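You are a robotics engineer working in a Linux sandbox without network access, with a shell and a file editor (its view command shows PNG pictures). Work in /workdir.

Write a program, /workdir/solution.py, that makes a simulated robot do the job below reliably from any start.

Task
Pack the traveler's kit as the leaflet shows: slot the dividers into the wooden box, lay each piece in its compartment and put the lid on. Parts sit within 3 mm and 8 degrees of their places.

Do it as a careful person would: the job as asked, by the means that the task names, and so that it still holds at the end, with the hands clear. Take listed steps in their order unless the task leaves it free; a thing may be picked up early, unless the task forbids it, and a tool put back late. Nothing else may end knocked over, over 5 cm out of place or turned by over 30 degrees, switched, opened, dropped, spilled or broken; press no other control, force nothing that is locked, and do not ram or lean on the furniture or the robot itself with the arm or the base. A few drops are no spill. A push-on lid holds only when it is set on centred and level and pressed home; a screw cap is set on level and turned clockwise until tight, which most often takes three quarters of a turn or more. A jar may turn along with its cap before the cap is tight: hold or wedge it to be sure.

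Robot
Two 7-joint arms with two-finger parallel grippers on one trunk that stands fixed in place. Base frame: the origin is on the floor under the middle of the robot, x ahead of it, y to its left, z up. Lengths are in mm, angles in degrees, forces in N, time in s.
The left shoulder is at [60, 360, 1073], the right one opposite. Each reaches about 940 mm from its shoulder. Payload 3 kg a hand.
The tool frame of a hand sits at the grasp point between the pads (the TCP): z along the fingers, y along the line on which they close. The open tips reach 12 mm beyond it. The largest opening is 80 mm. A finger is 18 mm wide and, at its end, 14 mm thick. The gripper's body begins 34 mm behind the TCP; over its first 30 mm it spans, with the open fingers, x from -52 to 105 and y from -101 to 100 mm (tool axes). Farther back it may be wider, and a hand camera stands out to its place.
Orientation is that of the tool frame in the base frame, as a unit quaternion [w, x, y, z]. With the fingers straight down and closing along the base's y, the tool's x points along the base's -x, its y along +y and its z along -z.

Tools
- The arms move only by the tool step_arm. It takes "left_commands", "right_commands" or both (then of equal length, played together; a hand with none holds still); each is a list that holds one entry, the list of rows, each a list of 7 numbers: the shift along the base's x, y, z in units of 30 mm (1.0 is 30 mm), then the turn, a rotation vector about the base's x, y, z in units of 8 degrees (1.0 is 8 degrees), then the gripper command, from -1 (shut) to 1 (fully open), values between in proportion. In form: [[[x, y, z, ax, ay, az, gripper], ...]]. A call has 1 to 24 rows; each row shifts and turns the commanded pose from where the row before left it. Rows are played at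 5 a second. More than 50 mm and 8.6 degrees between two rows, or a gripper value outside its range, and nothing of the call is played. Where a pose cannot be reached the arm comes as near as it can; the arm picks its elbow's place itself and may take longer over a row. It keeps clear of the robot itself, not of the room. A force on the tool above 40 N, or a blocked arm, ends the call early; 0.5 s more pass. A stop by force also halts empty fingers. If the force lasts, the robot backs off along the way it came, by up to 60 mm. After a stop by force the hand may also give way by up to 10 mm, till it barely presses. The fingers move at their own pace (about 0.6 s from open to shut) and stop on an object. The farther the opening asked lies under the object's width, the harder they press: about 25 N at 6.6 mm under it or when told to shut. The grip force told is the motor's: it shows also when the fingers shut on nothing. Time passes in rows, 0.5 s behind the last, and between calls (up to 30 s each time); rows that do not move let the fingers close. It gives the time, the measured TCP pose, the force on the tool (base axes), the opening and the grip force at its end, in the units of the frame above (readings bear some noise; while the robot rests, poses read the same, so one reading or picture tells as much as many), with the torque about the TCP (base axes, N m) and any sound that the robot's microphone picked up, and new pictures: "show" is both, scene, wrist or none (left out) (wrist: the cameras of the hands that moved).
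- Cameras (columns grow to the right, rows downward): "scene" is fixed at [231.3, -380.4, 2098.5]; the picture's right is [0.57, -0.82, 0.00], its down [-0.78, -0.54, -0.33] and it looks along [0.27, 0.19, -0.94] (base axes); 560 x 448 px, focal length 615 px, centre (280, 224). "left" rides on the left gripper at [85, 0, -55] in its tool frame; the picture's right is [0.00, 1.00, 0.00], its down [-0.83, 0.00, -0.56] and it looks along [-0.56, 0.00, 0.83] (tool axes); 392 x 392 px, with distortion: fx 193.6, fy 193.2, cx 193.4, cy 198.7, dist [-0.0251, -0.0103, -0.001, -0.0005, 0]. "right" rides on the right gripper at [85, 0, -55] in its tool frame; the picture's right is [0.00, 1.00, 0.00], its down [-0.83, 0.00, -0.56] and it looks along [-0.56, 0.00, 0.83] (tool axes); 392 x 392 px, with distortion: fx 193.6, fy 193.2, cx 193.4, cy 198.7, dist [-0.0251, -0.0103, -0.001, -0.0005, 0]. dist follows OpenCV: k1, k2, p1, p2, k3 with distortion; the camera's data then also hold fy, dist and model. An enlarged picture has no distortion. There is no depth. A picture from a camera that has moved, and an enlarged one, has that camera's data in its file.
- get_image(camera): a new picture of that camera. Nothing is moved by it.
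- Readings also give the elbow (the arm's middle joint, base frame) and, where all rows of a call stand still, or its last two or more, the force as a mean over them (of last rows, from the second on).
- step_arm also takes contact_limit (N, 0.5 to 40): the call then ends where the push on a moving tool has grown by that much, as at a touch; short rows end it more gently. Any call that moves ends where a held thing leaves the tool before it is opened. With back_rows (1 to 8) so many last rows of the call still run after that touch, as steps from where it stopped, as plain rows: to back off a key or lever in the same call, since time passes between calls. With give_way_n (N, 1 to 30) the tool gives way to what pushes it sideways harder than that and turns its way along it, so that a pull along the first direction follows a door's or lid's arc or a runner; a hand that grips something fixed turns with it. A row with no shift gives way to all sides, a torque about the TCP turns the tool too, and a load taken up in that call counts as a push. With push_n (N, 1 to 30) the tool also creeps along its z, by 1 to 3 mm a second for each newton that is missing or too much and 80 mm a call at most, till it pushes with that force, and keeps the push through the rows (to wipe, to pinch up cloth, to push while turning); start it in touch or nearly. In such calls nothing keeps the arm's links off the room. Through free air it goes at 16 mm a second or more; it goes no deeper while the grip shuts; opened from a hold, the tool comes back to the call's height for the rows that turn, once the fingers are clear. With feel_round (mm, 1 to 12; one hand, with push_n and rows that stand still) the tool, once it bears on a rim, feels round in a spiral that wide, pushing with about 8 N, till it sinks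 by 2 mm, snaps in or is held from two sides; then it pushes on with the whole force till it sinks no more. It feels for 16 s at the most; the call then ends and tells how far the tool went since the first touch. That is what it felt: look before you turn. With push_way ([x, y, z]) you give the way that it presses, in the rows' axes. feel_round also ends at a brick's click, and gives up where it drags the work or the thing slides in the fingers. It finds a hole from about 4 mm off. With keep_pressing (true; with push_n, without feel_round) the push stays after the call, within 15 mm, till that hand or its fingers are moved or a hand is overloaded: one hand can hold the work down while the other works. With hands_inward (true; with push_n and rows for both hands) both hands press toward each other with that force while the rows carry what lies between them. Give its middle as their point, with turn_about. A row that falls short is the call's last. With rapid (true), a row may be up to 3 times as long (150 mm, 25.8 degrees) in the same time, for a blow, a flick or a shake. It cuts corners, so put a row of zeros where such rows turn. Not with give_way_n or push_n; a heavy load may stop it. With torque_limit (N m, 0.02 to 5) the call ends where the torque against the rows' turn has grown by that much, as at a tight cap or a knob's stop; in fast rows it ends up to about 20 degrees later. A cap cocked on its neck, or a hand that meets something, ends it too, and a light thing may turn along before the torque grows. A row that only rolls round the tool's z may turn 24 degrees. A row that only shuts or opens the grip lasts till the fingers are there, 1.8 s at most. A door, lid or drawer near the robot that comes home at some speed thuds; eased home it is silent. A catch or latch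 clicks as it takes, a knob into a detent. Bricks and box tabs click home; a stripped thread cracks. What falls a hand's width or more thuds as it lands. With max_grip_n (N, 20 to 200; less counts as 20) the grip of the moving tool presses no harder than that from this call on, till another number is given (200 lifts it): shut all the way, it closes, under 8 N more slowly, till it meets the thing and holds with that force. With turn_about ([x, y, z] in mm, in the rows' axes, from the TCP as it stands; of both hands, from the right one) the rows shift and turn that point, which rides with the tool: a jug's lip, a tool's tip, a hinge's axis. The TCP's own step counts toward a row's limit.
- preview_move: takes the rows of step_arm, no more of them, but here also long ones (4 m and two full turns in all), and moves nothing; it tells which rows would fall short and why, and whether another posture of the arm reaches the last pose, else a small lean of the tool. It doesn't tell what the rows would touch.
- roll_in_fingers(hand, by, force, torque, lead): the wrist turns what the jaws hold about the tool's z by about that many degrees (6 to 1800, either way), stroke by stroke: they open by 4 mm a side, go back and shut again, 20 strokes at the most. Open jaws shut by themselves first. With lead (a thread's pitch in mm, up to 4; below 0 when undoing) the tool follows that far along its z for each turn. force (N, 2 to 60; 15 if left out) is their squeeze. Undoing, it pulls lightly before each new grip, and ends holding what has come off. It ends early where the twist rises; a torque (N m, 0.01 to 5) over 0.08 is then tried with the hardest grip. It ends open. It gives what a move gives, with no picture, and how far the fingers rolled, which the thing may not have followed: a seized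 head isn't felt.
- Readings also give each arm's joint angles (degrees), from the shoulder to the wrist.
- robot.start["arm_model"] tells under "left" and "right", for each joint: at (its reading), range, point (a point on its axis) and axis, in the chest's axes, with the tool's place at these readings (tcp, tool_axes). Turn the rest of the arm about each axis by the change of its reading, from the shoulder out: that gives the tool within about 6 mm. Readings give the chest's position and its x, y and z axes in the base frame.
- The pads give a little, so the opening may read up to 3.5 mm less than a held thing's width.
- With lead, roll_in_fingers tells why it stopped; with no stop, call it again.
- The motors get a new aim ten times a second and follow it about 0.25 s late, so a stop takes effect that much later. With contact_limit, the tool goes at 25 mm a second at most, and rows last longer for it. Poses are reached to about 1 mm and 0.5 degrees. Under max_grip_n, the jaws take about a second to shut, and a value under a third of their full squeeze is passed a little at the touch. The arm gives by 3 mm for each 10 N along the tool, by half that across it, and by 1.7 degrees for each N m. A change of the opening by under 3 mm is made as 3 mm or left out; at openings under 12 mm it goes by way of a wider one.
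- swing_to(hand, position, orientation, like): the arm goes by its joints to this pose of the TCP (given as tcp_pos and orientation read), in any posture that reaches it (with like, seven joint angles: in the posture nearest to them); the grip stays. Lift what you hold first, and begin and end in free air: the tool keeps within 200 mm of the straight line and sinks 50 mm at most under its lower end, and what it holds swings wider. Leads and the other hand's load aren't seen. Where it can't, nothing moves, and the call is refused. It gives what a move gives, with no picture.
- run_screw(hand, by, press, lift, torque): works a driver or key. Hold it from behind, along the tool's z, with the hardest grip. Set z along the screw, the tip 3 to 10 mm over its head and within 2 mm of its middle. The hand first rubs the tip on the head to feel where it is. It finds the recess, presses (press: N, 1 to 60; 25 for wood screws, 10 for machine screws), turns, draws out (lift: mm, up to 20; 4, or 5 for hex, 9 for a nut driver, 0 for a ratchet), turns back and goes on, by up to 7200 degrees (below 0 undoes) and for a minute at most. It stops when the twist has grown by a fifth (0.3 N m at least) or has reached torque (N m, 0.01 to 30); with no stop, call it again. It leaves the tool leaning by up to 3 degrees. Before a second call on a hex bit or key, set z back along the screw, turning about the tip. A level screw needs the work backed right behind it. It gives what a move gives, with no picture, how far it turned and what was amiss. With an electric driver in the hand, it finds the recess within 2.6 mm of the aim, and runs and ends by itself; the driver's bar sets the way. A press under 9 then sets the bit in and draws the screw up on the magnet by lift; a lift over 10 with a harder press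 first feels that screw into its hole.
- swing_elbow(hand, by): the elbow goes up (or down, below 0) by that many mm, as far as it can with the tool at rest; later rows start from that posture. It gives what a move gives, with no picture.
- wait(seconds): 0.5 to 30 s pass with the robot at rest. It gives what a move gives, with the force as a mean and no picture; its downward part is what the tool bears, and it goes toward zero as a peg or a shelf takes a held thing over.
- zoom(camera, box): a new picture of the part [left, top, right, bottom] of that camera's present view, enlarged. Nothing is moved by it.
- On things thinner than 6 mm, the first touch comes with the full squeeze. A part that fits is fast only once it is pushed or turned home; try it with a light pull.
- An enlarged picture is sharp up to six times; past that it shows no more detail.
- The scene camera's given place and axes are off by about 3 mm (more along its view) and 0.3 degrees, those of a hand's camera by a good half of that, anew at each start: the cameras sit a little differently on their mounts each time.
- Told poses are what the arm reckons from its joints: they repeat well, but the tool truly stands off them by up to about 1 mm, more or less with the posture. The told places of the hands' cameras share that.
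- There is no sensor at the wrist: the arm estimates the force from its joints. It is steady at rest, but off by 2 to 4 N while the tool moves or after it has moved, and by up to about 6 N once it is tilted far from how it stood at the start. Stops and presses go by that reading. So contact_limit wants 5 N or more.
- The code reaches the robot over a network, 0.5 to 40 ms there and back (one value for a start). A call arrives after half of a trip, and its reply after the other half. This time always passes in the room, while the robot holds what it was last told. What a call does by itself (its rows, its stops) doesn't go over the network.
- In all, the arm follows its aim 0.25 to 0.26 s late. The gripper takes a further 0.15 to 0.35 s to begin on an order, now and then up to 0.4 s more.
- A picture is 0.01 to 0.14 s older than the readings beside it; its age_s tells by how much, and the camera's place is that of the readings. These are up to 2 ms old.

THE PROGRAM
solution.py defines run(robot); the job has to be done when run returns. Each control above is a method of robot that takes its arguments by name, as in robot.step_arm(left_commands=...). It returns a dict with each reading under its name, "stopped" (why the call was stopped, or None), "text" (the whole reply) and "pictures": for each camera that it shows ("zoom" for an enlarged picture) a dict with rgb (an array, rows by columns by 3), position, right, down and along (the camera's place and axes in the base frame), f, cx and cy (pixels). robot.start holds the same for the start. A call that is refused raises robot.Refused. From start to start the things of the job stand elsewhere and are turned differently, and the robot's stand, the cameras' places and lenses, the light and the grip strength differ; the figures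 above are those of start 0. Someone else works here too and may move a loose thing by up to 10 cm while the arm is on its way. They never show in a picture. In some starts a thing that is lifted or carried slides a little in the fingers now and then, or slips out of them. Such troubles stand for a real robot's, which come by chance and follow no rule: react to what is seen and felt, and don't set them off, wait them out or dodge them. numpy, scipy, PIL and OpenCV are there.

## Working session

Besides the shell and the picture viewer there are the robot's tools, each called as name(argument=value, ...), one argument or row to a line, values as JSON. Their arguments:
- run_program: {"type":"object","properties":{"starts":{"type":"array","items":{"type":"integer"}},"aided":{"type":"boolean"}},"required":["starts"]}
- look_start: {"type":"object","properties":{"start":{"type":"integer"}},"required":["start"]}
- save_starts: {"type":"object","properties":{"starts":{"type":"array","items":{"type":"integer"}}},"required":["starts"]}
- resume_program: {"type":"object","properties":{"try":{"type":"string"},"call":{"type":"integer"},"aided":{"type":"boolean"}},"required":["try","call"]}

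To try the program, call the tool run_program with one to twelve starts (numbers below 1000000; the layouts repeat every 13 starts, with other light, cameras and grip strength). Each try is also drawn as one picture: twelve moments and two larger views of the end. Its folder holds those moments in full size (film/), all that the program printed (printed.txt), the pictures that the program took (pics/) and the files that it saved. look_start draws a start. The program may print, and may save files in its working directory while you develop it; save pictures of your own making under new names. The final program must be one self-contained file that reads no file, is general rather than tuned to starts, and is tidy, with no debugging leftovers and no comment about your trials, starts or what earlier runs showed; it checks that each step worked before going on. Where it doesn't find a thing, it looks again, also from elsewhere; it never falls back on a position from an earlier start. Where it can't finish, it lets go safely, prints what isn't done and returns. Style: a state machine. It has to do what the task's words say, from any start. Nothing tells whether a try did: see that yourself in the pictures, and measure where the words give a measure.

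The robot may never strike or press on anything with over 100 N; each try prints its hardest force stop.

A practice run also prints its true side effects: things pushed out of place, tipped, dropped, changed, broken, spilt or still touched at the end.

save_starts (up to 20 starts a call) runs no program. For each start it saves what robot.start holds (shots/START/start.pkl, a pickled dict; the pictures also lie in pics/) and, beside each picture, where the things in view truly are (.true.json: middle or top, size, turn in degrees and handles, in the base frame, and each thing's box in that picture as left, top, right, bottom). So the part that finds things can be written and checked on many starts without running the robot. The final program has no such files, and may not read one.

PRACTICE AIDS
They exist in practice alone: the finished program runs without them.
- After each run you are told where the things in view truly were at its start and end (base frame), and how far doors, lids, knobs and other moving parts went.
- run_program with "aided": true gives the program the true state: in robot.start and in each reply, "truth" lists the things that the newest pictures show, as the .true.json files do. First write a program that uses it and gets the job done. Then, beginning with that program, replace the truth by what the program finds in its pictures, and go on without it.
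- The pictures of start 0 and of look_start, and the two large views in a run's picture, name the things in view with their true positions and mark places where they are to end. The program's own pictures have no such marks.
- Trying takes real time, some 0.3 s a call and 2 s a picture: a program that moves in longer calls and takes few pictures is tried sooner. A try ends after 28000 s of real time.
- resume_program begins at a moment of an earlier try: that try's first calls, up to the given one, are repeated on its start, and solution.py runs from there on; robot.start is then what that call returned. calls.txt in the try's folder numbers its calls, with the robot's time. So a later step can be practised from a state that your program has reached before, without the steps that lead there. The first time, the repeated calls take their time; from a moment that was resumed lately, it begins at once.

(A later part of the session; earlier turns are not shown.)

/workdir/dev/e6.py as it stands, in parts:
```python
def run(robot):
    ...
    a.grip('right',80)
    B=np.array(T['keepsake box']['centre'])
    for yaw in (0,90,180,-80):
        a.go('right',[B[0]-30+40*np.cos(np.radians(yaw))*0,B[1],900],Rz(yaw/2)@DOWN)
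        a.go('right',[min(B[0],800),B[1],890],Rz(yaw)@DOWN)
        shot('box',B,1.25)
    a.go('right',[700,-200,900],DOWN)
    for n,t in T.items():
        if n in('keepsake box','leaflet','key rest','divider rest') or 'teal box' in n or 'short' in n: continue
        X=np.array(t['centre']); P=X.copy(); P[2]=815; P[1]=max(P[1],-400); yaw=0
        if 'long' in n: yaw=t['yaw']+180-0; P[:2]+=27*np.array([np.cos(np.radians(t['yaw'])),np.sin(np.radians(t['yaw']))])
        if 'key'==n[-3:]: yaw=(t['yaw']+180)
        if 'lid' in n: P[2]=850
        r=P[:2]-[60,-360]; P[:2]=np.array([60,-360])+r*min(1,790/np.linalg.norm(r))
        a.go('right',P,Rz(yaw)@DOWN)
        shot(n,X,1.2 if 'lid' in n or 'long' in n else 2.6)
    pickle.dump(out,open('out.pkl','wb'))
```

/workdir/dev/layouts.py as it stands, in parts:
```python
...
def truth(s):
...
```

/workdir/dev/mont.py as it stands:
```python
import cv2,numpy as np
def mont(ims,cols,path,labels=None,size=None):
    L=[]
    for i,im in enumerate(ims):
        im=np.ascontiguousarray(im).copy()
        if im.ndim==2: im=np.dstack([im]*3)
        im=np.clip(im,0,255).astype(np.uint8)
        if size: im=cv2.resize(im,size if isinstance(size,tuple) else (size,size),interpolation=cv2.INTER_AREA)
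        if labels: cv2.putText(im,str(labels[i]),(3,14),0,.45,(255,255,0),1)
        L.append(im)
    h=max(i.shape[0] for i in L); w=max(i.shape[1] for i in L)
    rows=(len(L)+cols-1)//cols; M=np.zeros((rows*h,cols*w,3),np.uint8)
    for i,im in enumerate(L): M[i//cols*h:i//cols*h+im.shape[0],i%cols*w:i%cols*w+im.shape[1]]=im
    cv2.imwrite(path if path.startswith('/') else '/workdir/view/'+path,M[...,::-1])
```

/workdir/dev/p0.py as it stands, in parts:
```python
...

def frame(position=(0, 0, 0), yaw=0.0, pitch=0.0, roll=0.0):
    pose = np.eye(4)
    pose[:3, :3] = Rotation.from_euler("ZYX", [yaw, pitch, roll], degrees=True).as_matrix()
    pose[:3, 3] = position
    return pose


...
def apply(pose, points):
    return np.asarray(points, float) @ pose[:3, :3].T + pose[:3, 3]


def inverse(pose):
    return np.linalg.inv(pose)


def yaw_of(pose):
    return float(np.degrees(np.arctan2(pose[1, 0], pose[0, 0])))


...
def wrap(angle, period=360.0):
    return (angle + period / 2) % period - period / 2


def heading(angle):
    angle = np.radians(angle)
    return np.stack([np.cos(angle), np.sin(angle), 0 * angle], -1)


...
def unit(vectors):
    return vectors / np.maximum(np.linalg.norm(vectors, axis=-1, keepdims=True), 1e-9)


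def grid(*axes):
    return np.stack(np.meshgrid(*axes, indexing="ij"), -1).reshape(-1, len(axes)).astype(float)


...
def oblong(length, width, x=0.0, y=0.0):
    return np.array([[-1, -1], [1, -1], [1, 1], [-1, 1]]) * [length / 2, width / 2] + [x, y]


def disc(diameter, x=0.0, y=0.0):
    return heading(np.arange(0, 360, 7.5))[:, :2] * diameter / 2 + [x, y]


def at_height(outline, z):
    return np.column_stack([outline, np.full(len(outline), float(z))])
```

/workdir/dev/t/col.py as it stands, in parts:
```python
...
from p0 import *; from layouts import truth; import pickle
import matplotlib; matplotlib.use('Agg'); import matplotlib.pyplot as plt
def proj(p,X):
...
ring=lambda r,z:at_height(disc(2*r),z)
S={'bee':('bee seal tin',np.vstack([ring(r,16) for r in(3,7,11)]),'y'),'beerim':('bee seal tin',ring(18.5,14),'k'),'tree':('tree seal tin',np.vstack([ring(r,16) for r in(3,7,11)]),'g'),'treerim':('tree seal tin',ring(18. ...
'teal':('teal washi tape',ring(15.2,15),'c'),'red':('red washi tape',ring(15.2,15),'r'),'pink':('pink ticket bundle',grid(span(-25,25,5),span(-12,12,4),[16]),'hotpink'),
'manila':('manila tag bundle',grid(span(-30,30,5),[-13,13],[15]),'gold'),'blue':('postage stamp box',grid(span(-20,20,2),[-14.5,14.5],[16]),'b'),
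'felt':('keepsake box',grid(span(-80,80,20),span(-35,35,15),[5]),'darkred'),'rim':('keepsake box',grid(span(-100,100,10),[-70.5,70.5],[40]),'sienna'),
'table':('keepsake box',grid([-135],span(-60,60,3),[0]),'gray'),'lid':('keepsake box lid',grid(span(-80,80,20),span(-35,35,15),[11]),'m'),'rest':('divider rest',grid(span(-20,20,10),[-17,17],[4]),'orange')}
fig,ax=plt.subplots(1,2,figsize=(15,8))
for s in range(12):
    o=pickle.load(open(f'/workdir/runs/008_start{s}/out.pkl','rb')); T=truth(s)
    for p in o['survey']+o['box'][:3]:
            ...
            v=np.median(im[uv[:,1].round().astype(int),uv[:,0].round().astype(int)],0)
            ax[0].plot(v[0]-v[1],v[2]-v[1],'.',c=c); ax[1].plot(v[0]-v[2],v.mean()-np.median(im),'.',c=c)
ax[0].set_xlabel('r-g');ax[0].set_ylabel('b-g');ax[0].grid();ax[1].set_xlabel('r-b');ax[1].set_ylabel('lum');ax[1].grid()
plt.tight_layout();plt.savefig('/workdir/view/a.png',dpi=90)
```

View /workdir/view/a.png

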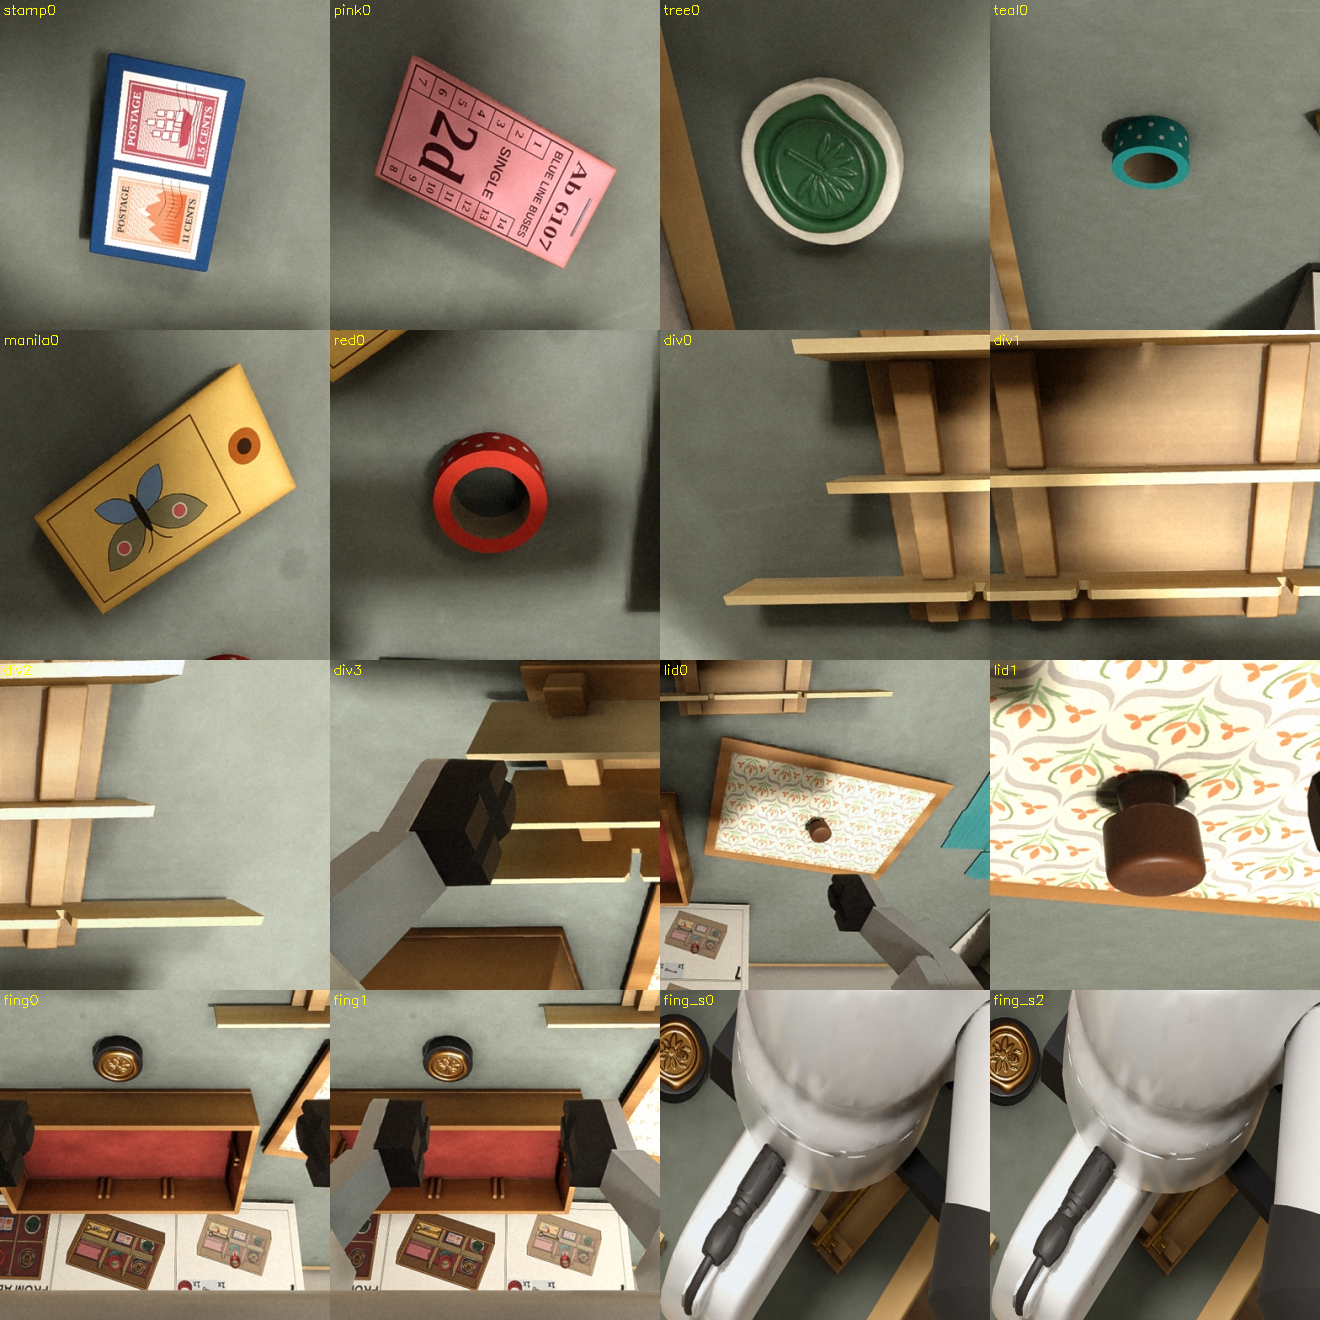

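```bash
cd /workdir; python3 - <<'E'
s=open('dev/t/col.py').read()
s=s.replace("import matplotlib; matplotlib.use('Agg'); import matplotlib.pyplot as plt","from PIL import ImageColor\nIM=np.full((700,1400,3),245,np.uint8); ST={}")
s=s.replace("fig,ax=plt.subplots(1,2,figsize=(15,8))","""CO=dict(y='olive',k='black',g='green',c='cyan',r='red',b='blue',m='magenta')
P0=lambda a,b:(int(330+a*200),int(330-b*250)); P1=lambda a,b:(int(1030+a*170),int(350-b*200))
for t in np.arange(-2,2.1,.5):
    for P in(P0,P1):
        g=120 if t==0 else 215
        cv2.line(IM,P(t,-1.6),P(t,1.6),(g,g,g)); cv2.line(IM,P(-1.6,t),P(1.8,t),(g,g,g))""")
s=s.replace("ax[0].plot(v[0]-v[1],v[2]-v[1],'.',c=c); ax[1].plot(v[0]-v[2],v.mean()-np.median(im),'.',c=c)","col=ImageColor.getrgb(CO.get(c,c))[::-1]; cv2.circle(IM,P0(v[0]-v[1],v[2]-v[1]),3,col,-1); cv2.circle(IM,P1(v[0]-v[2],v.mean()-np.median(im)),3,col,-1); ST.setdefault(k,[]).append([v[0]-v[1],v[2]-v[1],v.mean()-np.median(im)])")
s=s[:s.index("ax[0].set_x")]+"cv2.imwrite('/workdir/view/a.png',IM)\nfor k,v in ST.items(): print(k,len(v),np.round(np.median(v,0),2),np.round(np.std(v,0),2))\n"
open('dev/t/col.py','w').write(s)
E
python3 dev/t/col.py
```

```text
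table 46 [ 0.29 -0.43 -0.34] [0.38 0.29 0.54]
rest 13 [ 0.19 -0.33  0.26] [0.03 0.04 0.06]
bee 23 [ 0.35 -0.68 -0.3 ] [0.07 0.12 0.29]
beerim 21 [ 0.07 -0.2  -0.56] [0.07 0.11 0.36]
blue 20 [-0.36  0.33 -0.28] [0.17 0.18 0.29]
felt 48 [ 0.99 -0.19 -0.55] [0.07 0.05 0.28]
rim 31 [ 0.3  -0.4   0.15] [0.09 0.07 0.26]
tree 16 [-0.45 -0.4  -0.75] [0.11 0.09 0.37]
treerim 14 [ 0.02 -0.14  0.16] [0.07 0.07 0.4 ]
teal 18 [-0.83 -0.11 -0.18] [0.22 0.05 0.28]
red 20 [ 1.06 -0.23 -0.39] [0.17 0.05 0.23]
pink 16 [0.44 0.02 0.38] [0.05 0.04 0.29]
manila 16 [ 0.18 -0.56  0.3 ] [0.04 0.08 0.15]
lid 2 [ 0.01 -0.1   0.67] [0.01 0.06 0.04]
```

View /workdir/view/a.png

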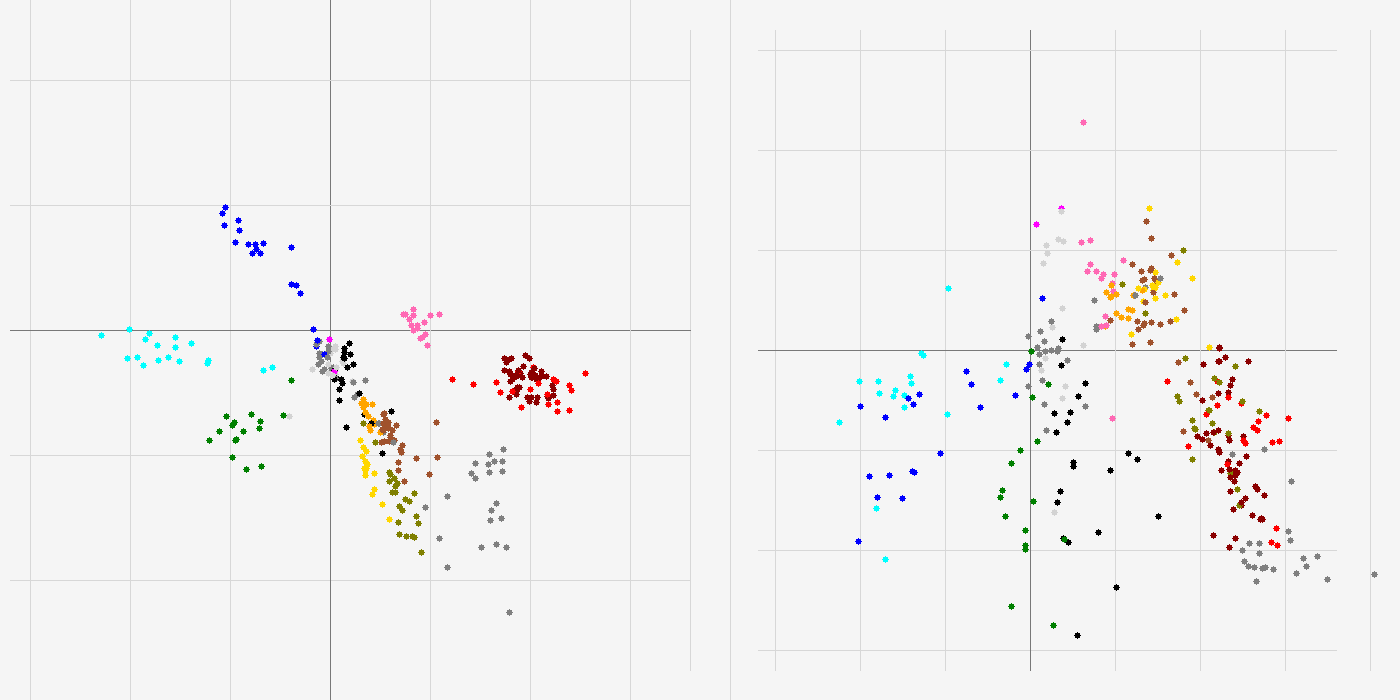

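```bash
cd /workdir; cat > dev/p2.py <<'E'

# ----------------------------------------------------------------------------------- seeing

CAMERA_PLACE = np.array([85.0, 0.0, -55.0])
GREY = np.array([-0.02, -0.11])
HUES = {  # hue, its tolerance, least and greatest saturation, in log colour ratios
    "red": (-5, 13, 0.7, 9), "pink": (15, 17, 0.27, 0.72), "wood": (-50, 26, 0.17, 9),
    "yellow": (-67, 11, 0.3, 9), "green": (-145, 18, 0.22, 9), "teal": (180, 17, 0.3, 9),
    "blue": (130, 24, 0.2, 9),
}


def soft_step(value, width):
    return np.clip(0.5 + value / (2 * width), 0, 1)


def finger_blocks(opening):
    """The fingers as blocks (x, y, length, width, bottom, top) in the tool frame."""
    layers = ((-0.3, 15.5, -5, 13), (1, 25, -18, -5), (7, 35, -36, -18))
    return [(0, side * (opening + inner + outer) / 2, 21, outer - inner, low, high)
            for side in (-1, 1) for inner, outer, low, high in layers]


def blocked(eye, points, pose, blocks):
    """Which of the points the blocks at this pose hide from the eye."""
    back = inverse(pose)
    eye, rays = apply(back, eye), apply(back, points) - apply(back, eye)
    rays = np.where(np.abs(rays) < 1e-6, 1e-6, rays)
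    hidden = np.zeros(len(points), bool)
    for x, y, length, width, bottom, top in blocks:
        first = (np.array([x - length / 2, y - width / 2, bottom]) - eye) / rays
        second = (np.array([x + length / 2, y + width / 2, top]) - eye) / rays
        enter, leave = np.minimum(first, second).max(1), np.maximum(first, second).min(1)
        hidden |= (enter + 0.003 < leave) & (enter < 0.993) & (leave > 0)
    return hidden


class View:
    """An enlarged picture of a hand camera, with the state of that hand."""

    def __init__(self, picture, tool, opening, mount):
        self.tool, self.opening, self.mount = tool, opening, mount
        self.told = np.eye(4)
        self.told[:3] = np.array([picture[k] for k in ("right", "down", "along", "position")]).T
        self.focal, self.centre = picture["f"], np.array([picture["cx"], picture["cy"]])
        light = np.log(cv2.GaussianBlur(picture["rgb"].astype(np.float32), (0, 0), 0.7) + 12)
        self.tones = np.dstack([light.mean(2), light[..., 0] - light[..., 1], light[..., 2] - light[..., 1]])
        self.size = np.array(self.tones.shape[1::-1])

    def camera(self, mount=None):
        """The camera's pose, corrected by how it truly sits on its mount."""
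        seat = self.tool @ frame(CAMERA_PLACE)
        return seat @ (self.mount if mount is None else mount) @ inverse(seat) @ self.told

    def project(self, points, mount=None):
        local = apply(inverse(self.camera(mount)), points)
        return self.focal * local[:, :2] / np.maximum(local[:, 2:], 1e-3) + self.centre

    def shows(self, points, screens=()):
        """Which points lie in the picture, clear of the fingers and of the (pose, blocks) screens."""
        pixels = self.project(points)
        seen = ((pixels > 3) & (pixels < self.size - 4)).all(1)
        for pose, blocks in [(self.tool, finger_blocks(self.opening)), *screens]:
            seen[seen] = ~blocked(self.camera()[:3, 3], points[seen], pose, blocks)
        return seen

    def sample(self, pixels, image=None):
        image = self.tones if image is None else image
        count = pixels.size // 2
        rows = np.resize(np.clip(pixels, -9, 9999).astype(np.float32), (count // 1000 + 1, 1000, 2))
        values = cv2.remap(image, rows, None, cv2.INTER_LINEAR, borderMode=cv2.BORDER_REPLICATE)
        return values.reshape(-1, *image.shape[2:])[:count].reshape(pixels.shape[:-1] + image.shape[2:])

    def colour(self, name):
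        """For each pixel, how much it is of that colour, from 0 to 1."""
        chroma = self.tones[..., 1:] - GREY.astype(np.float32)
        saturation = np.linalg.norm(chroma, axis=-1)
        if name in HUES:
            hue, tolerance, least, most = HUES[name]
            off = np.abs(wrap(np.degrees(np.arctan2(chroma[..., 1], chroma[..., 0])) - hue))
            return soft_step(tolerance - off, 5) * soft_step(np.minimum(saturation - least, most - saturation), 0.06)
        return soft_step(0.17 - saturation, 0.05)


def edge_profiles(view, pixels, normals, reach):
    """How sharply the picture changes along each normal, at every half pixel within reach."""
    steps = np.arange(-reach - 1, reach + 1.1, 0.5)
    across = pixels[:, None] + steps[:, None] * normals[:, None]
    along = normals[:, None, ::-1] * [1, -1]
    tones = sum(view.sample(across + side * along) for side in (-1.5, 0, 1.5)) / 3
    change = np.linalg.norm((tones[:, 4:] - tones[:, :-4]) * [1.0, 1.3, 1.3], axis=-1).astype(np.float32)
    return np.maximum(change - 0.8 * cv2.blur(change, (21, 1)), 0)


def edge_evidence(views, edges, place, values, ranges, screens, radius):
    """Edge profiles at the model's visible edge points, and how each value shifts these points."""
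    profiles, slopes = [], []
    for view in views:
        pose, mount = place(view, values)
        points = apply(pose, edges[:, :3])
        faces = edges[:, 6:9] @ pose[:3, :3].T
        keep = (faces * unit(view.camera()[:3, 3] - points)).sum(1) > 0.06
        keep &= view.shows(points, screens(pose))
        if not keep.any():
            continue
        pixels = view.project(points[keep], mount)
        tangents = view.project(apply(pose, edges[keep, :3] + 0.1 * edges[keep, 3:6]), mount) - pixels
        normals = unit(tangents)[:, ::-1] * [1, -1]
        columns = []
        for nudge in np.eye(len(values)) * 0.01:
            pose, mount = place(view, values + nudge)
            columns.append(((view.project(apply(pose, edges[keep, :3]), mount) - pixels) * normals).sum(1) / 0.01)
        slopes.append(np.column_stack(columns))
        profiles.append(edge_profiles(view, pixels, normals, radius))
    if not slopes:
        return np.zeros((0, 4 * radius + 1), np.float32), np.zeros((0, len(values)))
    return np.vstack(profiles), np.vstack(slopes)


def best_shift(profiles, slopes, ranges):
    """The change of the values, within their ranges, that lays most model points on edges."""
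    random = np.random.default_rng(0)
    strength = profiles / (profiles + 0.06)
    count, middle = len(profiles), profiles.shape[1] // 2
    scale = np.minimum(np.sqrt((slopes ** 2).mean(0)) * ranges, middle / 2)
    trials = random.uniform(-1, 1, (2500, len(ranges)))
    trials[0] = 0
    for blur in np.geomspace(max(scale.max() / 10, 1.0), 0.6, 5):
        smooth = cv2.GaussianBlur(strength, (0, 1), 2 * blur)
        index = np.rint(2 * (trials * ranges) @ slopes.T).astype(int) + middle
        scores = smooth[np.arange(count), np.clip(index, 0, 2 * middle)].mean(1)
        best = trials[np.argsort(-scores)[:60]]
        spread = random.normal(size=(1200, len(ranges))) * np.minimum(blur / np.maximum(scale, 1e-6), 0.4)
        trials = np.clip(np.vstack([best, np.tile(best, (20, 1)) + spread]), -1, 1)
    return best[0] * ranges


def align(views, edges, place, ranges, screens=lambda pose: ()):
    """Finds the values for which place(view, values) -> (pose, mount) lays the edges on the pictures.

    Returns them with the share of the visible edge points that the pictures bear out.
    """
    ranges = np.asarray(ranges, float)
    values = np.zeros(len(ranges))
    profiles, slopes = edge_evidence(views, edges, place, values, ranges, screens, 60)
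    if len(slopes) < 20:
        return values, 0.0
    values += best_shift(profiles, slopes, ranges)
    for radius in (3, 2, 2):
        profiles, slopes = edge_evidence(views, edges, place, values, ranges, screens, radius)
        if len(slopes) < 20:
            return values, 0.0
        peaks = np.maximum(profiles - 0.6 * profiles.max(1, keepdims=True), 0) + 1e-9
        offsets = peaks @ np.linspace(-radius, radius, profiles.shape[1]) / peaks.sum(1)
        strength = profiles.max(1) / (profiles.max(1) + 0.06)
        change = np.zeros(len(values))
        for _ in range(4):
            weights = strength ** 2 / (1 + ((offsets - slopes @ change) / 0.6) ** 2)
            stiffness = 4 / ranges ** 2
            change = np.linalg.solve(slopes.T @ (slopes * weights[:, None]) + np.diag(stiffness),
                                     slopes.T @ (weights * offsets) - stiffness * values)
        values += change
    return values, float(np.mean((np.abs(offsets - slopes @ change) < 1.0) & (strength > 0.33)))

E
cat > dev/p1.py <<'E'

# ------------------------------------------------------------------------------- the things

def edges_of(outline, z, step, side=0, closed=True):
    """Edge points along an outline, as rows of point, tangent and the way that they are seen from.

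    side is 0 for an edge seen from above, 1 for the foot of an outer face, -1 for that of an inner one.
    """
    outline = np.asarray(outline, float)
    if closed:
        outline = np.vstack([outline, outline[:1]])
    legs = np.diff(outline, axis=0)
    ends = np.concatenate([[0], np.cumsum(np.linalg.norm(legs, axis=1))])
    way = np.arange(step / 2, ends[-1], step)
    leg = np.searchsorted(ends, way) - 1
    tangents = unit(legs[leg])
    points = outline[leg] + tangents * (way - ends[leg])[:, None]
    faces = at_height(side * tangents[:, ::-1] * [1, -1], side == 0)
    return np.hstack([at_height(points, z), at_height(tangents, 0), faces])

E
cat > dev/t/lib.py <<'E'
import sys,pickle,glob,time; sys.path.insert(0,'/workdir/dev')
exec(''.join(open(f).read() for f in sorted(glob.glob('/workdir/dev/p[0-9].py'))))
from layouts import truth
from mont import mont
def mkview(p,mount=np.eye(4)):
    T=np.eye(4); T[:3,:3]=p['R']; T[:3,3]=p['tcp']
    v=View(p,T,p['w'],mount); v.rgb=p['rgb']; return v
def draw(v,pose,edges,screens=(),sc=2,im=None,col=(0,255,0)):
    if im is None: im=cv2.resize(v.rgb,None,fx=sc,fy=sc,interpolation=cv2.INTER_CUBIC)
    P=apply(pose,edges[:,:3]); k=((edges[:,6:9]@pose[:3,:3].T)*unit(v.camera()[:3,3]-P)).sum(1)>.06
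    k&=v.shows(P,screens)
    for u in v.project(P[k]): cv2.circle(im,tuple(np.rint(((u+.5)*sc-.5)*16).astype(int).tolist()),16,col,-1,cv2.LINE_AA,4)
    return im
E
cat > dev/t/box.py <<'E'
exec(open('/workdir/dev/t/lib.py').read())
E=np.vstack([edges_of(oblong(237,147),40,5),edges_of(oblong(225,135),40,5),edges_of(oblong(225,135),5,6,-1)])
B=[(0,s*70.5,237,6,0,40) for s in(-1,1)]+[(s*115.5,0,6,147,0,40) for s in(-1,1)]
sc=lambda p:[(p,B)]
ims=[]
for s in range(12):
    o=pickle.load(open(f'/workdir/runs/008_start{s}/out.pkl','rb')); t=truth(s)['keepsake box']
    V=[mkview(p) for p in o['box'][:3]]; P0=frame([*t['centre'][:2],740],t['yaw'])
    out=[]
    for v in V:
        t0=time.time(); x,q=align([v],E,lambda v,a:(P0@frame(a[:3],a[3]),None),[6,6,4,3],sc); out.append(f'{np.round(x,2)} {q:.2f}')
    pl=lambda v,a:(P0@frame([a[0],a[1],0],a[2]),frame(a[3:6],*a[6:9]))
    x,q=align(V,E,pl,[4,4,2,4,4,4,.5,.5,.5],sc)
    print(s,*out,'| %.2fs'%(time.time()-t0),np.round(x,2),round(q,2))
    out=[]
    for v in V:
        v.mount=pl(v,x)[1]; P1=pl(v,x)[0]
        y,q=align([v],E,lambda v,a:(P1@frame(a[:3],a[3]),None),[3,3,2,2],sc); out.append(f'{np.round(y,2)} {q:.2f}')
        if s in(0,7): ims.append(draw(v,P1,E,sc(P1)))
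    print('    after',*out)
mont(ims,3,'a.png',size=520)
E
python3 dev/t/box.py
```

```text
0 [ 0.49 -0.4  -1.11  0.3 ] 0.84 [ 1.94 -1.13 -1.93  0.21] 0.81 [ 2.82 -0.17 -1.57  0.23] 0.85 | 0.17s [ 1.68 -0.18  0.22  0.38 -0.64 -1.2   0.04 -0.16  0.09] 0.83
    after [-0.07 -0.13  0.4   0.07] 0.84 [ 0.08  0.06 -0.42 -0.05] 0.83 [ 0.04 -0.06 -0.12 -0.03] 0.86
1 [ 1.04 -2.54 -4.    0.  ] 0.80 [ 1.44 -0.46 -3.56 -0.16] 0.86 [-0.93 -0.69 -3.37 -0.01] 0.88 | 0.16s [ 0.19 -1.67 -0.05  0.26  1.19 -2.85 -0.03 -0.43  0.04] 0.83
    after [-0.24  0.2  -0.44  0.08] 0.82 [ 0.05  0.08 -0.05 -0.07] 0.82 [-0.03  0.01  0.25  0.06] 0.87
2 [ 0.53  0.32  1.15 -0.56] 0.82 [ 0.97  0.97  0.89 -0.5 ] 0.82 [ 0.28  1.32  0.78 -0.52] 0.87 | 0.15s [ 0.41  0.84 -0.48 -0.42  0.33  1.   -0.03 -0.02  0.06] 0.83
    after [-0.01 -0.04  0.21 -0.03] 0.82 [ 0.03 -0.03 -0.01  0.01] 0.82 [-0.03 -0.01 -0.19 -0.  ] 0.88
3 [ 0.06 -4.87  3.3  -0.36] 0.61 [ 3.33 -0.14  3.21 -0.29] 0.76 [-1.29  2.26  3.48 -0.24] 0.82 | 0.16s [-0.55 -1.17 -0.21 -2.36  1.66  4.04 -0.04 -0.39  0.23] 0.74
    after [-0.16  0.05 -0.12  0.03] 0.72 [ 0.16  0.1  -0.12 -0.07] 0.78 [-0.13  0.01  0.3   0.07] 0.78
4 [-0.25 -0.02 -1.12  0.37] 0.84 [ 0.95 -0.33 -1.    0.36] 0.90 [ 0.79  0.56 -0.83  0.38] 0.91 | 0.15s [ 0.37  0.23  0.34  0.57 -0.5  -0.42  0.02 -0.31  0.  ] 0.86
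    after [-0.1   0.13 -0.14  0.03] 0.85 [ 0.1  -0.02 -0.17 -0.01] 0.82 [-0.12 -0.01  0.11  0.01] 0.89
5 [ 1.13  1.25 -1.28  0.4 ] 0.79 [-0.3   0.21 -1.18  0.37] 0.79 [ 0.76 -1.26 -1.29  0.41] 0.85 | 0.15s [ 0.88  0.01  0.37  1.97  0.35 -0.83  0.01 -0.24  0.02] 0.82
    after [ 0.06 -0.02 -0.01  0.03] 0.81 [-0.05  0.01  0.13 -0.02] 0.81 [ 0.06  0.01 -0.07  0.01] 0.84
6 [ 1.36 -1.18  2.56 -0.65] 0.87 [ 2.88  0.75  2.8  -0.75] 0.88 [ 1.05  2.21  2.59 -0.68] 0.92 | 0.16s [ 1.16  0.54 -0.65 -1.14  0.06  2.96 -0.06 -0.18 -0.01] 0.87
    after [ 0.02 -0.03 -0.04  0.05] 0.87 [-0.05  0.05  0.15 -0.05] 0.87 [ 0.06 -0.   -0.03  0.02] 0.91
7 [-0.9  -3.01  2.64  0.43] 0.87 [1.54 0.63 2.87 0.41] 0.88 [-1.93  2.34  2.81  0.51] 0.88 | 0.16s [-1.34 -0.29  0.49 -2.1   1.61  3.15 -0.01 -0.21  0.23] 0.87
    after [-0.17  0.03 -0.14  0.02] 0.88 [ 0.02  0.12  0.1  -0.08] 0.86 [ 0.03 -0.05  0.01  0.07] 0.86
8 [-0.48 -0.84 -0.8   0.22] 0.84 [ 0.29  0.89 -0.76  0.12] 0.83 [-1.83  1.75 -0.17  0.3 ] 0.89 | 0.17s [-1.13  0.35  0.21 -0.87  0.62 -0.34 -0.   -0.11 -0.06] 0.85
    after [ 0.05  0.12 -0.23  0.02] 0.85 [ 0.04 -0.04 -0.24 -0.07] 0.84 [-0.11  0.07  0.36  0.1 ] 0.90
9 [-1.21  0.63 -2.55 -0.36] 0.73 [-1.8  -0.38 -2.35 -0.5 ] 0.71 [-0.09 -0.52 -2.33 -0.44] 0.80 | 0.15s [-0.75  0.09 -0.43  0.77  0.61 -1.38 -0.05 -0.52  0.11] 0.78
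    after [ 0.07 -0.2  -0.24  0.07] 0.76 [-0.09 -0.    0.06 -0.01] 0.78 [ 0.13  0.04 -0.04 -0.01] 0.83
10 [ 1.35  2.69 -3.53  0.04] 0.84 [-2.79  1.67 -3.15 -0.06] 0.82 [-1.77 -2.91 -2.65 -0.  ] 0.88 | 0.16s [-0.26 -0.21  0.05  3.76  2.36 -2.36 -0.07 -0.39  0.16] 0.84
    after [-0.09  0.1  -0.35  0.12] 0.84 [-0.01  0.11  0.   -0.08] 0.81 [ 0.06 -0.    0.23  0.02] 0.89
11 [-0.3   1.4  -0.37  0.52] 0.91 [-2.36 -0.21  0.23  0.43] 0.79 [-0.02 -2.25  0.21  0.55] 0.88 | 0.15s [-0.16 -0.37  0.4  -0.15 -1.59  0.81  0.08 -0.34 -0.07] 0.87
    after [-0.05 -0.12 -0.46 -0.01] 0.91 [-0.14  0.02  0.1  -0.01] 0.78 [0.07 0.02 0.09 0.01] 0.89
```

```bash
cd /workdir; cat > dev/t/dims.py <<'E'
exec(open('/workdir/dev/t/lib.py').read())
G=[edges_of(oblong(237,147),40,4),edges_of(oblong(225,135),40,4),edges_of(oblong(225,135),5,4,-1),edges_of(oblong(237,147),0,4,1)]
E=np.vstack(G[:3])
B=[(0,s*70.5,237,6,0,40) for s in(-1,1)]+[(s*115.5,0,6,147,0,40) for s in(-1,1)]
sc=lambda p:[(frame(p[:3,3],yaw_of(p)),B)]
for off in (0,-.5):
  R=[];C=[]
  for s in range(12):
    o=pickle.load(open(f'/workdir/runs/008_start{s}/out.pkl','rb')); t=truth(s)['keepsake box']
    V=[mkview(p) for p in o['box'][:3]]; P0=frame([*t['centre'][:2],740],t['yaw'])
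    for v in V: v.centre=v.centre+off
    pl=lambda v,a:(P0@frame([a[0],a[1],0],a[2]),frame(a[3:6],*a[6:9]))
    x,q=align(V,E,pl,[4,4,2,6,6,6,.5,.5,.5],sc); P1,M=pl(V[0],x); C.append(x)
    for v in V: v.mount=M
    r=[]
    for g,(L,W) in zip(G[:2],((237,147),(225,135))):
        y,q=align(V,g,lambda v,a:(P1@frame([0,0,a[2]])@np.diag([1+a[0]/L,1+a[1]/W,1,1]),None),[1.5,1.5,1.5],sc); r+=list(y)+[q]
    for g in G[2:]:
        y,q=align(V,g,lambda v,a:(P1@frame([0,0,a[0]]),None),[2],lambda p:sc(P1)); r+=list(y)+[q]
    R.append(r)
  print(off,'dims',np.round(np.mean(R,0),2),np.round(np.std(R,0),2)); print('  cal',np.round(np.mean(C,0),2),np.round(np.std(C,0),2))
# rib close-ups, rectified at rib top
d=pickle.load(open('/workdir/dev/d2.pkl','rb')); t=truth(2)['keepsake box']; P0=frame([*t['centre'][:2],740],t['yaw'])
V=[mkview(p) for p in d['box']]
pl=lambda v,a:(P0@frame([a[0],a[1],0],a[2]),frame(a[3:6],*a[6:9]))
x,q=align(V,E,pl,[4,4,2,6,6,6,.5,.5,.5],sc); P1,M=pl(V[0],x); print(np.round(x,2),q)
ims=[];lab=[]
for i,cx,cy,z in((2,-45,-65,26),(2,24,-65,26),(5,-45,65,26),(5,24,65,26),(8,24,-65,26),(9,-45,-65,26),(6,-110,0,26),(11,24,65,26)):
    v=V[i]; v.mount=M
    g=grid(np.arange(-10,10,1/16)+cx,np.arange(-10,10,1/16)+cy,[z])
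    im=v.sample(v.project(apply(P1,g)),v.rgb).reshape(320,320,3).copy(); im=np.clip(im*1.6,0,255).astype(np.uint8)
    for k in range(0,320,32): im[k,::4]=255; im[::4,k]=255
    ims.append(im); lab.append(f'{i} {cx} {cy}')
mont(ims,4,'a.png',lab)
E
python3 dev/t/dims.py
```

```text
0 dims [ 0.08  0.22  0.1   0.85  0.03 -0.14 -0.09  0.97  0.17  0.64  0.21  0.41] [0.25 0.18 0.13 0.07 0.07 0.12 0.08 0.04 0.48 0.08 0.58 0.49]
  cal [ 0.04 -0.15  0.02  0.08  0.53  0.23 -0.01 -0.29  0.07] [0.88 0.67 0.37 1.63 1.1  2.12 0.03 0.14 0.1 ]
-0.5 dims [ 0.09  0.24  0.08  0.85 -0.01 -0.16 -0.07  0.97  0.17  0.63  0.23  0.41] [0.23 0.19 0.14 0.07 0.07 0.15 0.09 0.04 0.47 0.08 0.61 0.49]
  cal [ 0.06 -0.15  0.04  0.14  0.22  0.42 -0.   -0.21  0.09] [0.88 0.67 0.37 1.64 1.07 2.12 0.03 0.14 0.1 ]
[-0.16  0.8  -0.4  -1.93  0.72  0.4  -0.06  0.3   0.14] 0.7246722288438617
```

View /workdir/view/a.png

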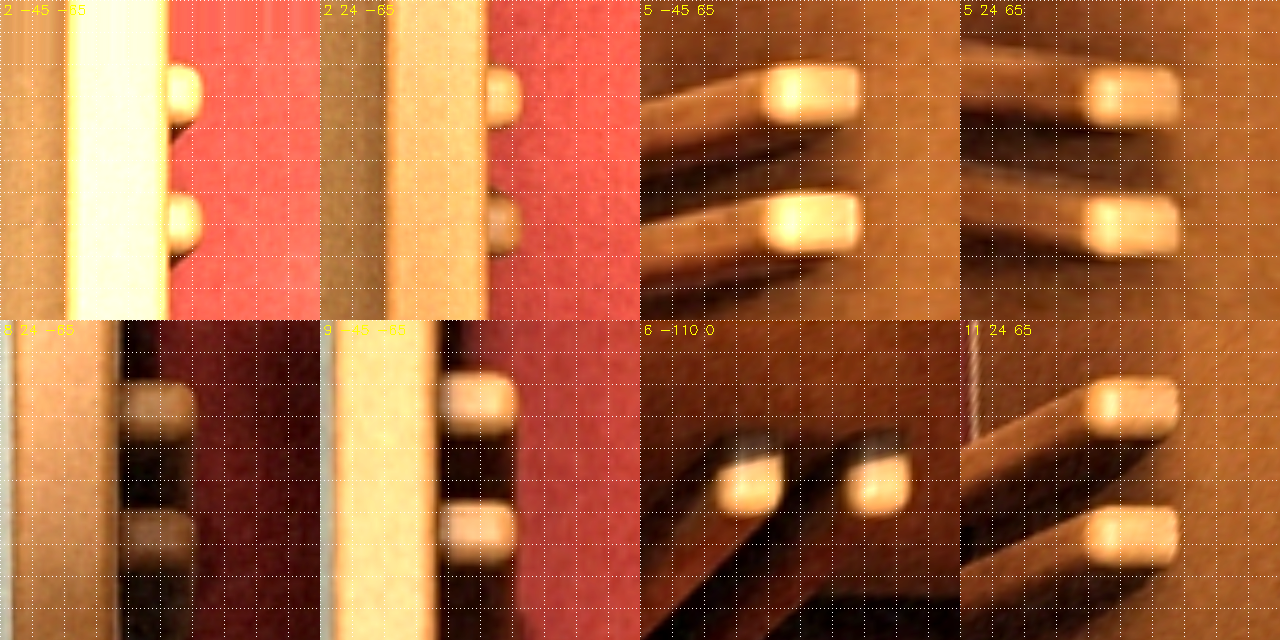

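```bash
cd /workdir; cat > dev/t/shapes.py <<'E'
exec(open('/workdir/dev/t/lib.py').read())
d=pickle.load(open('/workdir/dev/d2.pkl','rb')); T=truth(2)
M=frame([-0.9,0.5,0.8],0,0,0)
def rect(v,P,z,hx,hy,s,cx=0,gain=1.0,step=5):
    xs=np.arange(-hx,hx,1/s)+cx; ys=np.arange(hy,-hy,-1/s)
    g=grid(ys,xs,[z])[:,[1,0,2]]
    im=np.clip(v.sample(v.project(apply(P,g)),v.rgb).reshape(len(ys),len(xs),3)*gain,0,255).astype(np.uint8)
    for i,x in enumerate(xs):
        if abs(x/step-round(x/step))<.4/s/step: im[::(2 if abs(x)<.1 else 6),i]=(0,255,255)
    for i,y in enumerate(ys):
        if abs(y/step-round(y/step))<.4/s/step: im[i,::(2 if abs(y)<.1 else 6)]=(0,255,255)
    return im
ims=[];lab=[]
for k,n,o,h in(('bee','bee seal tin',disc(40),14),('tree','tree seal tin',disc(40),14),('teal','teal washi tape',disc(35),15),('red','red washi tape',disc(35),15),('stamp','postage stamp box',oblong(46,33),16),('pink','pink ticket bundle',oblong(64,32),16),('manila','manila tag bundle',oblong(70,35),15)):
    t=T[n]; P0=frame([*t['centre'][:2],740],t['yaw']); V=[mkview(p,M) for p in d[k]]
    E=np.vstack([edges_of(o,h,1.5),edges_of(o,0,3,1)]); L,W=np.ptp(o,axis=0)
    x,q=align(V,E,lambda v,a:(P0@frame([a[0],a[1],0],a[2]*(len(o)==4))@np.diag([1+a[3]/L,1+a[4]/W,1+a[5]/h,1]),None),[4,4,2,1.5,1.5,3])
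    print(k,np.round(x,2),q,[np.round(v.camera()[:3,3]-P0[:3,3]) for v in V])
    P=P0@frame([x[0],x[1],0],x[2])
    if k in('bee','tree'):
        for v in V: ims.append(rect(v,P,15,24,24,8)); lab.append(k)
    elif len(o)==4: ims.append(rect(V[0],P,h,38,24,5)); lab.append(k)
t=T['little brass key']; P=frame([*t['centre'][:2],740],t['yaw']); V=[mkview(p,M) for p in d['key']]
print(t,T['key rest'])
mont(ims,4,'a.png',lab)
mont([rect(v,P,13.5,45,22,8) for v in V],2,'b.png')
E
python3 dev/t/shapes.py; python3 -c "
import cv2,numpy as np
a=cv2.imread('/workdir/view/a.png');b=cv2.imread('/workdir/view/b.png');b=np.pad(b,((0,0),(0,a.shape[1]-b.shape[1]),(0,0)))
cv2.imwrite('/workdir/view/a.png',np.vstack([a[:630],b]))"
```

```text
bee [ 1.31  0.8   0.   -0.97 -0.31  0.42] 0.8162162162162162 [array([-24.,   1., 195.]), array([-145.,    1.,  145.])]
tree [ 1.46  0.34  0.   -0.19  0.23 -1.04] 0.6262626262626263 [array([-43.,  42., 179.]), array([-67.,  39., 174.])]
teal [ 0.95 -1.61  0.    0.26  0.21 -0.14] 0.6312849162011173 [array([-276.,    1.,  174.]), array([-147.,    3.,  146.])]
red [ 1.04 -0.4   0.    0.05  0.18  0.98] 0.7457627118644068 [array([-90.,   2., 195.]), array([-145.,   -0.,  146.])]
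stamp [-0.64 -0.38 -0.3  -0.05 -0.07  0.27] 0.9140271493212669 [array([-24.,   1., 195.]), array([-145.,    2.,  145.])]
pink [-0.73  0.58 -0.33  0.56  0.16  0.6 ] 0.6944444444444444 [array([-23.,   1., 195.]), array([-144.,    1.,  145.])]
manila [0.5  1.14 0.48 0.07 0.24 0.51] 0.873015873015873 [array([-24.,   1., 195.]), array([-143.,    0.,  145.])]
{'name': 'little brass key', 'centre': [587.0, -153.0, 753.0], 'size': [78.0, 20.0, 6.0], 'yaw': -98.0, 'tilt': 0, 'foot_top_z': [751.0, 756.0], 'box': [88, 201, 121, 208]} {'name': 'key rest', 'centre': [586.0, -152.0, 745.0], 'size': [70.0, 32.0, 11.0], 'yaw': -98.0, 'tilt': 0, 'foot_top_z': [740.0, 751.0], 'box': [91, 195, 122, 211]}
```

View /workdir/view/a.png

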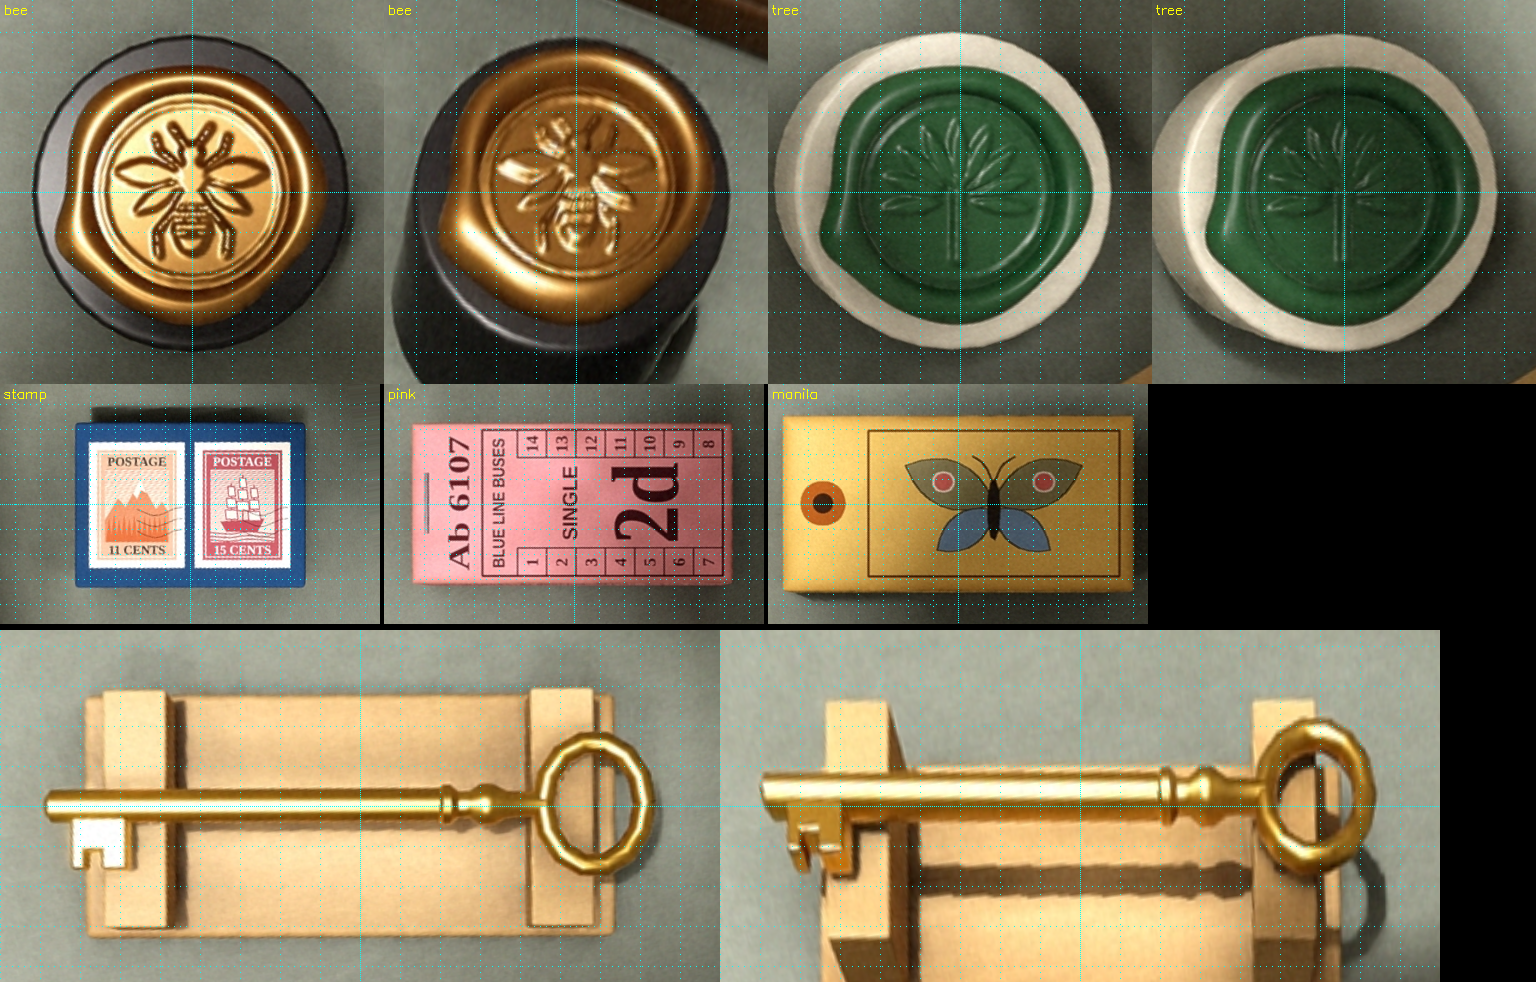

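```bash
cd /workdir; cat > dev/t/shapes2.py <<'E'
exec(open('/workdir/dev/t/shapes.py').read().split("ims=[];lab=[]")[0])
# seal outline
t=T['tree seal tin']; P=frame([*t['centre'][:2],740],t['yaw']); V=[mkview(p,M) for p in d['tree']]
E=np.vstack([edges_of(disc(40),13,1.5),edges_of(disc(40),0,3,1)])
out=[]
for v in V:
    x,q=align([v],E,lambda v,a:(P@frame([a[0],a[1],0]),None),[4,4]); Q=P@frame([x[0],x[1],0])
    rs=np.arange(13,19.6,.1); r=[]
    for a in range(0,360,10):
        g=v.sample(v.project(apply(Q,heading(a)*rs[:,None]+[0,0,13.7])))[:,1]
        r.append(rs[2:-2][np.argmax(g[4:]-g[:-4])])
    out.append(r)
print(np.round(out,1)); print(np.round(np.mean(out,0),1).tolist())
ims=[]
o=pickle.load(open('/workdir/runs/008_start2/out.pkl','rb')); M2=frame([-.42,.33,1],-.03,-.02,.06)
t=T['keepsake box lid']; P=frame([*t['centre'][:2],740],t['yaw']); print(t)
ims.append(rect(mkview(d['lid'][0],M),P,11,130,80,2.8,step=10))
t=T['divider rest']; P=frame([*t['centre'][:2],740],t['yaw']); print(t,[x for k,x in T.items() if 'divider' in k and 'rest' not in k])
ims.append(rect(mkview(o['long divider'][0],M2),P,26,130,80,2.8,step=10))
t=T['long divider']; P=frame([*t['centre'][:2],740],t['yaw'])
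ims.append(rect(mkview(d['div'][1],M),P,26,60,34,6,cx=-10))
t=T['divider rest']; P=frame([*t['centre'][:2],740],t['yaw'])
ims.append(rect(mkview(d['div'][1],M),P,12,90,56,4))
mont(ims,2,'a.png')
E
python3 dev/t/shapes2.py
```

```text
[[14.  16.9 16.5 16.2 16.  15.9 15.9 15.8 15.7 15.6 15.7 15.9 16.4 16.8
  16.9 16.5 16.1 15.6 15.5 16.6 17.9 17.5 16.7 16.4 16.3 16.4 16.5 16.5
  16.5 16.2 15.8 15.6 15.6 15.9 16.4 16.8]
 [14.2 17.  16.7 16.4 16.2 16.  16.  15.9 15.8 15.6 15.8 16.  16.5 16.9
  17.  16.7 16.1 15.6 15.7 16.8 17.9 17.5 16.6 16.4 16.3 16.3 16.4 16.5
  16.4 16.2 15.8 15.6 15.5 15.8 16.4 16.9]]
[14.1, 16.9, 16.6, 16.3, 16.1, 15.9, 15.9, 15.8, 15.7, 15.6, 15.7, 15.9, 16.4, 16.8, 16.9, 16.6, 16.1, 15.6, 15.6, 16.7, 17.9, 17.5, 16.6, 16.4, 16.3, 16.3, 16.4, 16.5, 16.4, 16.2, 15.8, 15.6, 15.5, 15.8, 16.4, 16.8]
{'name': 'keepsake box lid', 'centre': [786.0, 132.0, 756.0], 'size': [237.0, 147.0, 32.0], 'yaw': -102.0, 'tilt': 0, 'foot_top_z': [740.0, 772.0], 'box': [176, 236, 269, 280]}
{'name': 'divider rest', 'centre': [623.0, 49.0, 746.0], 'size': [110.0, 100.0, 12.0], 'yaw': -89.0, 'tilt': 0, 'foot_top_z': [740.0, 752.0], 'box': [167, 198, 215, 231]} [{'name': 'long divider', 'centre': [657.0, 49.0, 755.0], 'size': [224.0, 3.0, 22.0], 'yaw': -89.0, 'tilt': 0, 'foot_top_z': [744.0, 766.0], 'box': [146, 225, 237, 232]}, {'name': 'short divider', 'centre': [589.0, 48.0, 755.0], 'size': [134.0, 3.0, 22.0], 'yaw': -89.0, 'tilt': 0, 'foot_top_z': [744.0, 766.0], 'box': [162, 204, 220, 211]}, {'name': 'short divider', 'centre': [623.0, 49.0, 755.0], 'size': [134.0, 3.0, 22.0], 'yaw': -89.0, 'tilt': 0, 'foot_top_z': [744.0, 766.0], 'box': [163, 215, 220, 222]}]
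```

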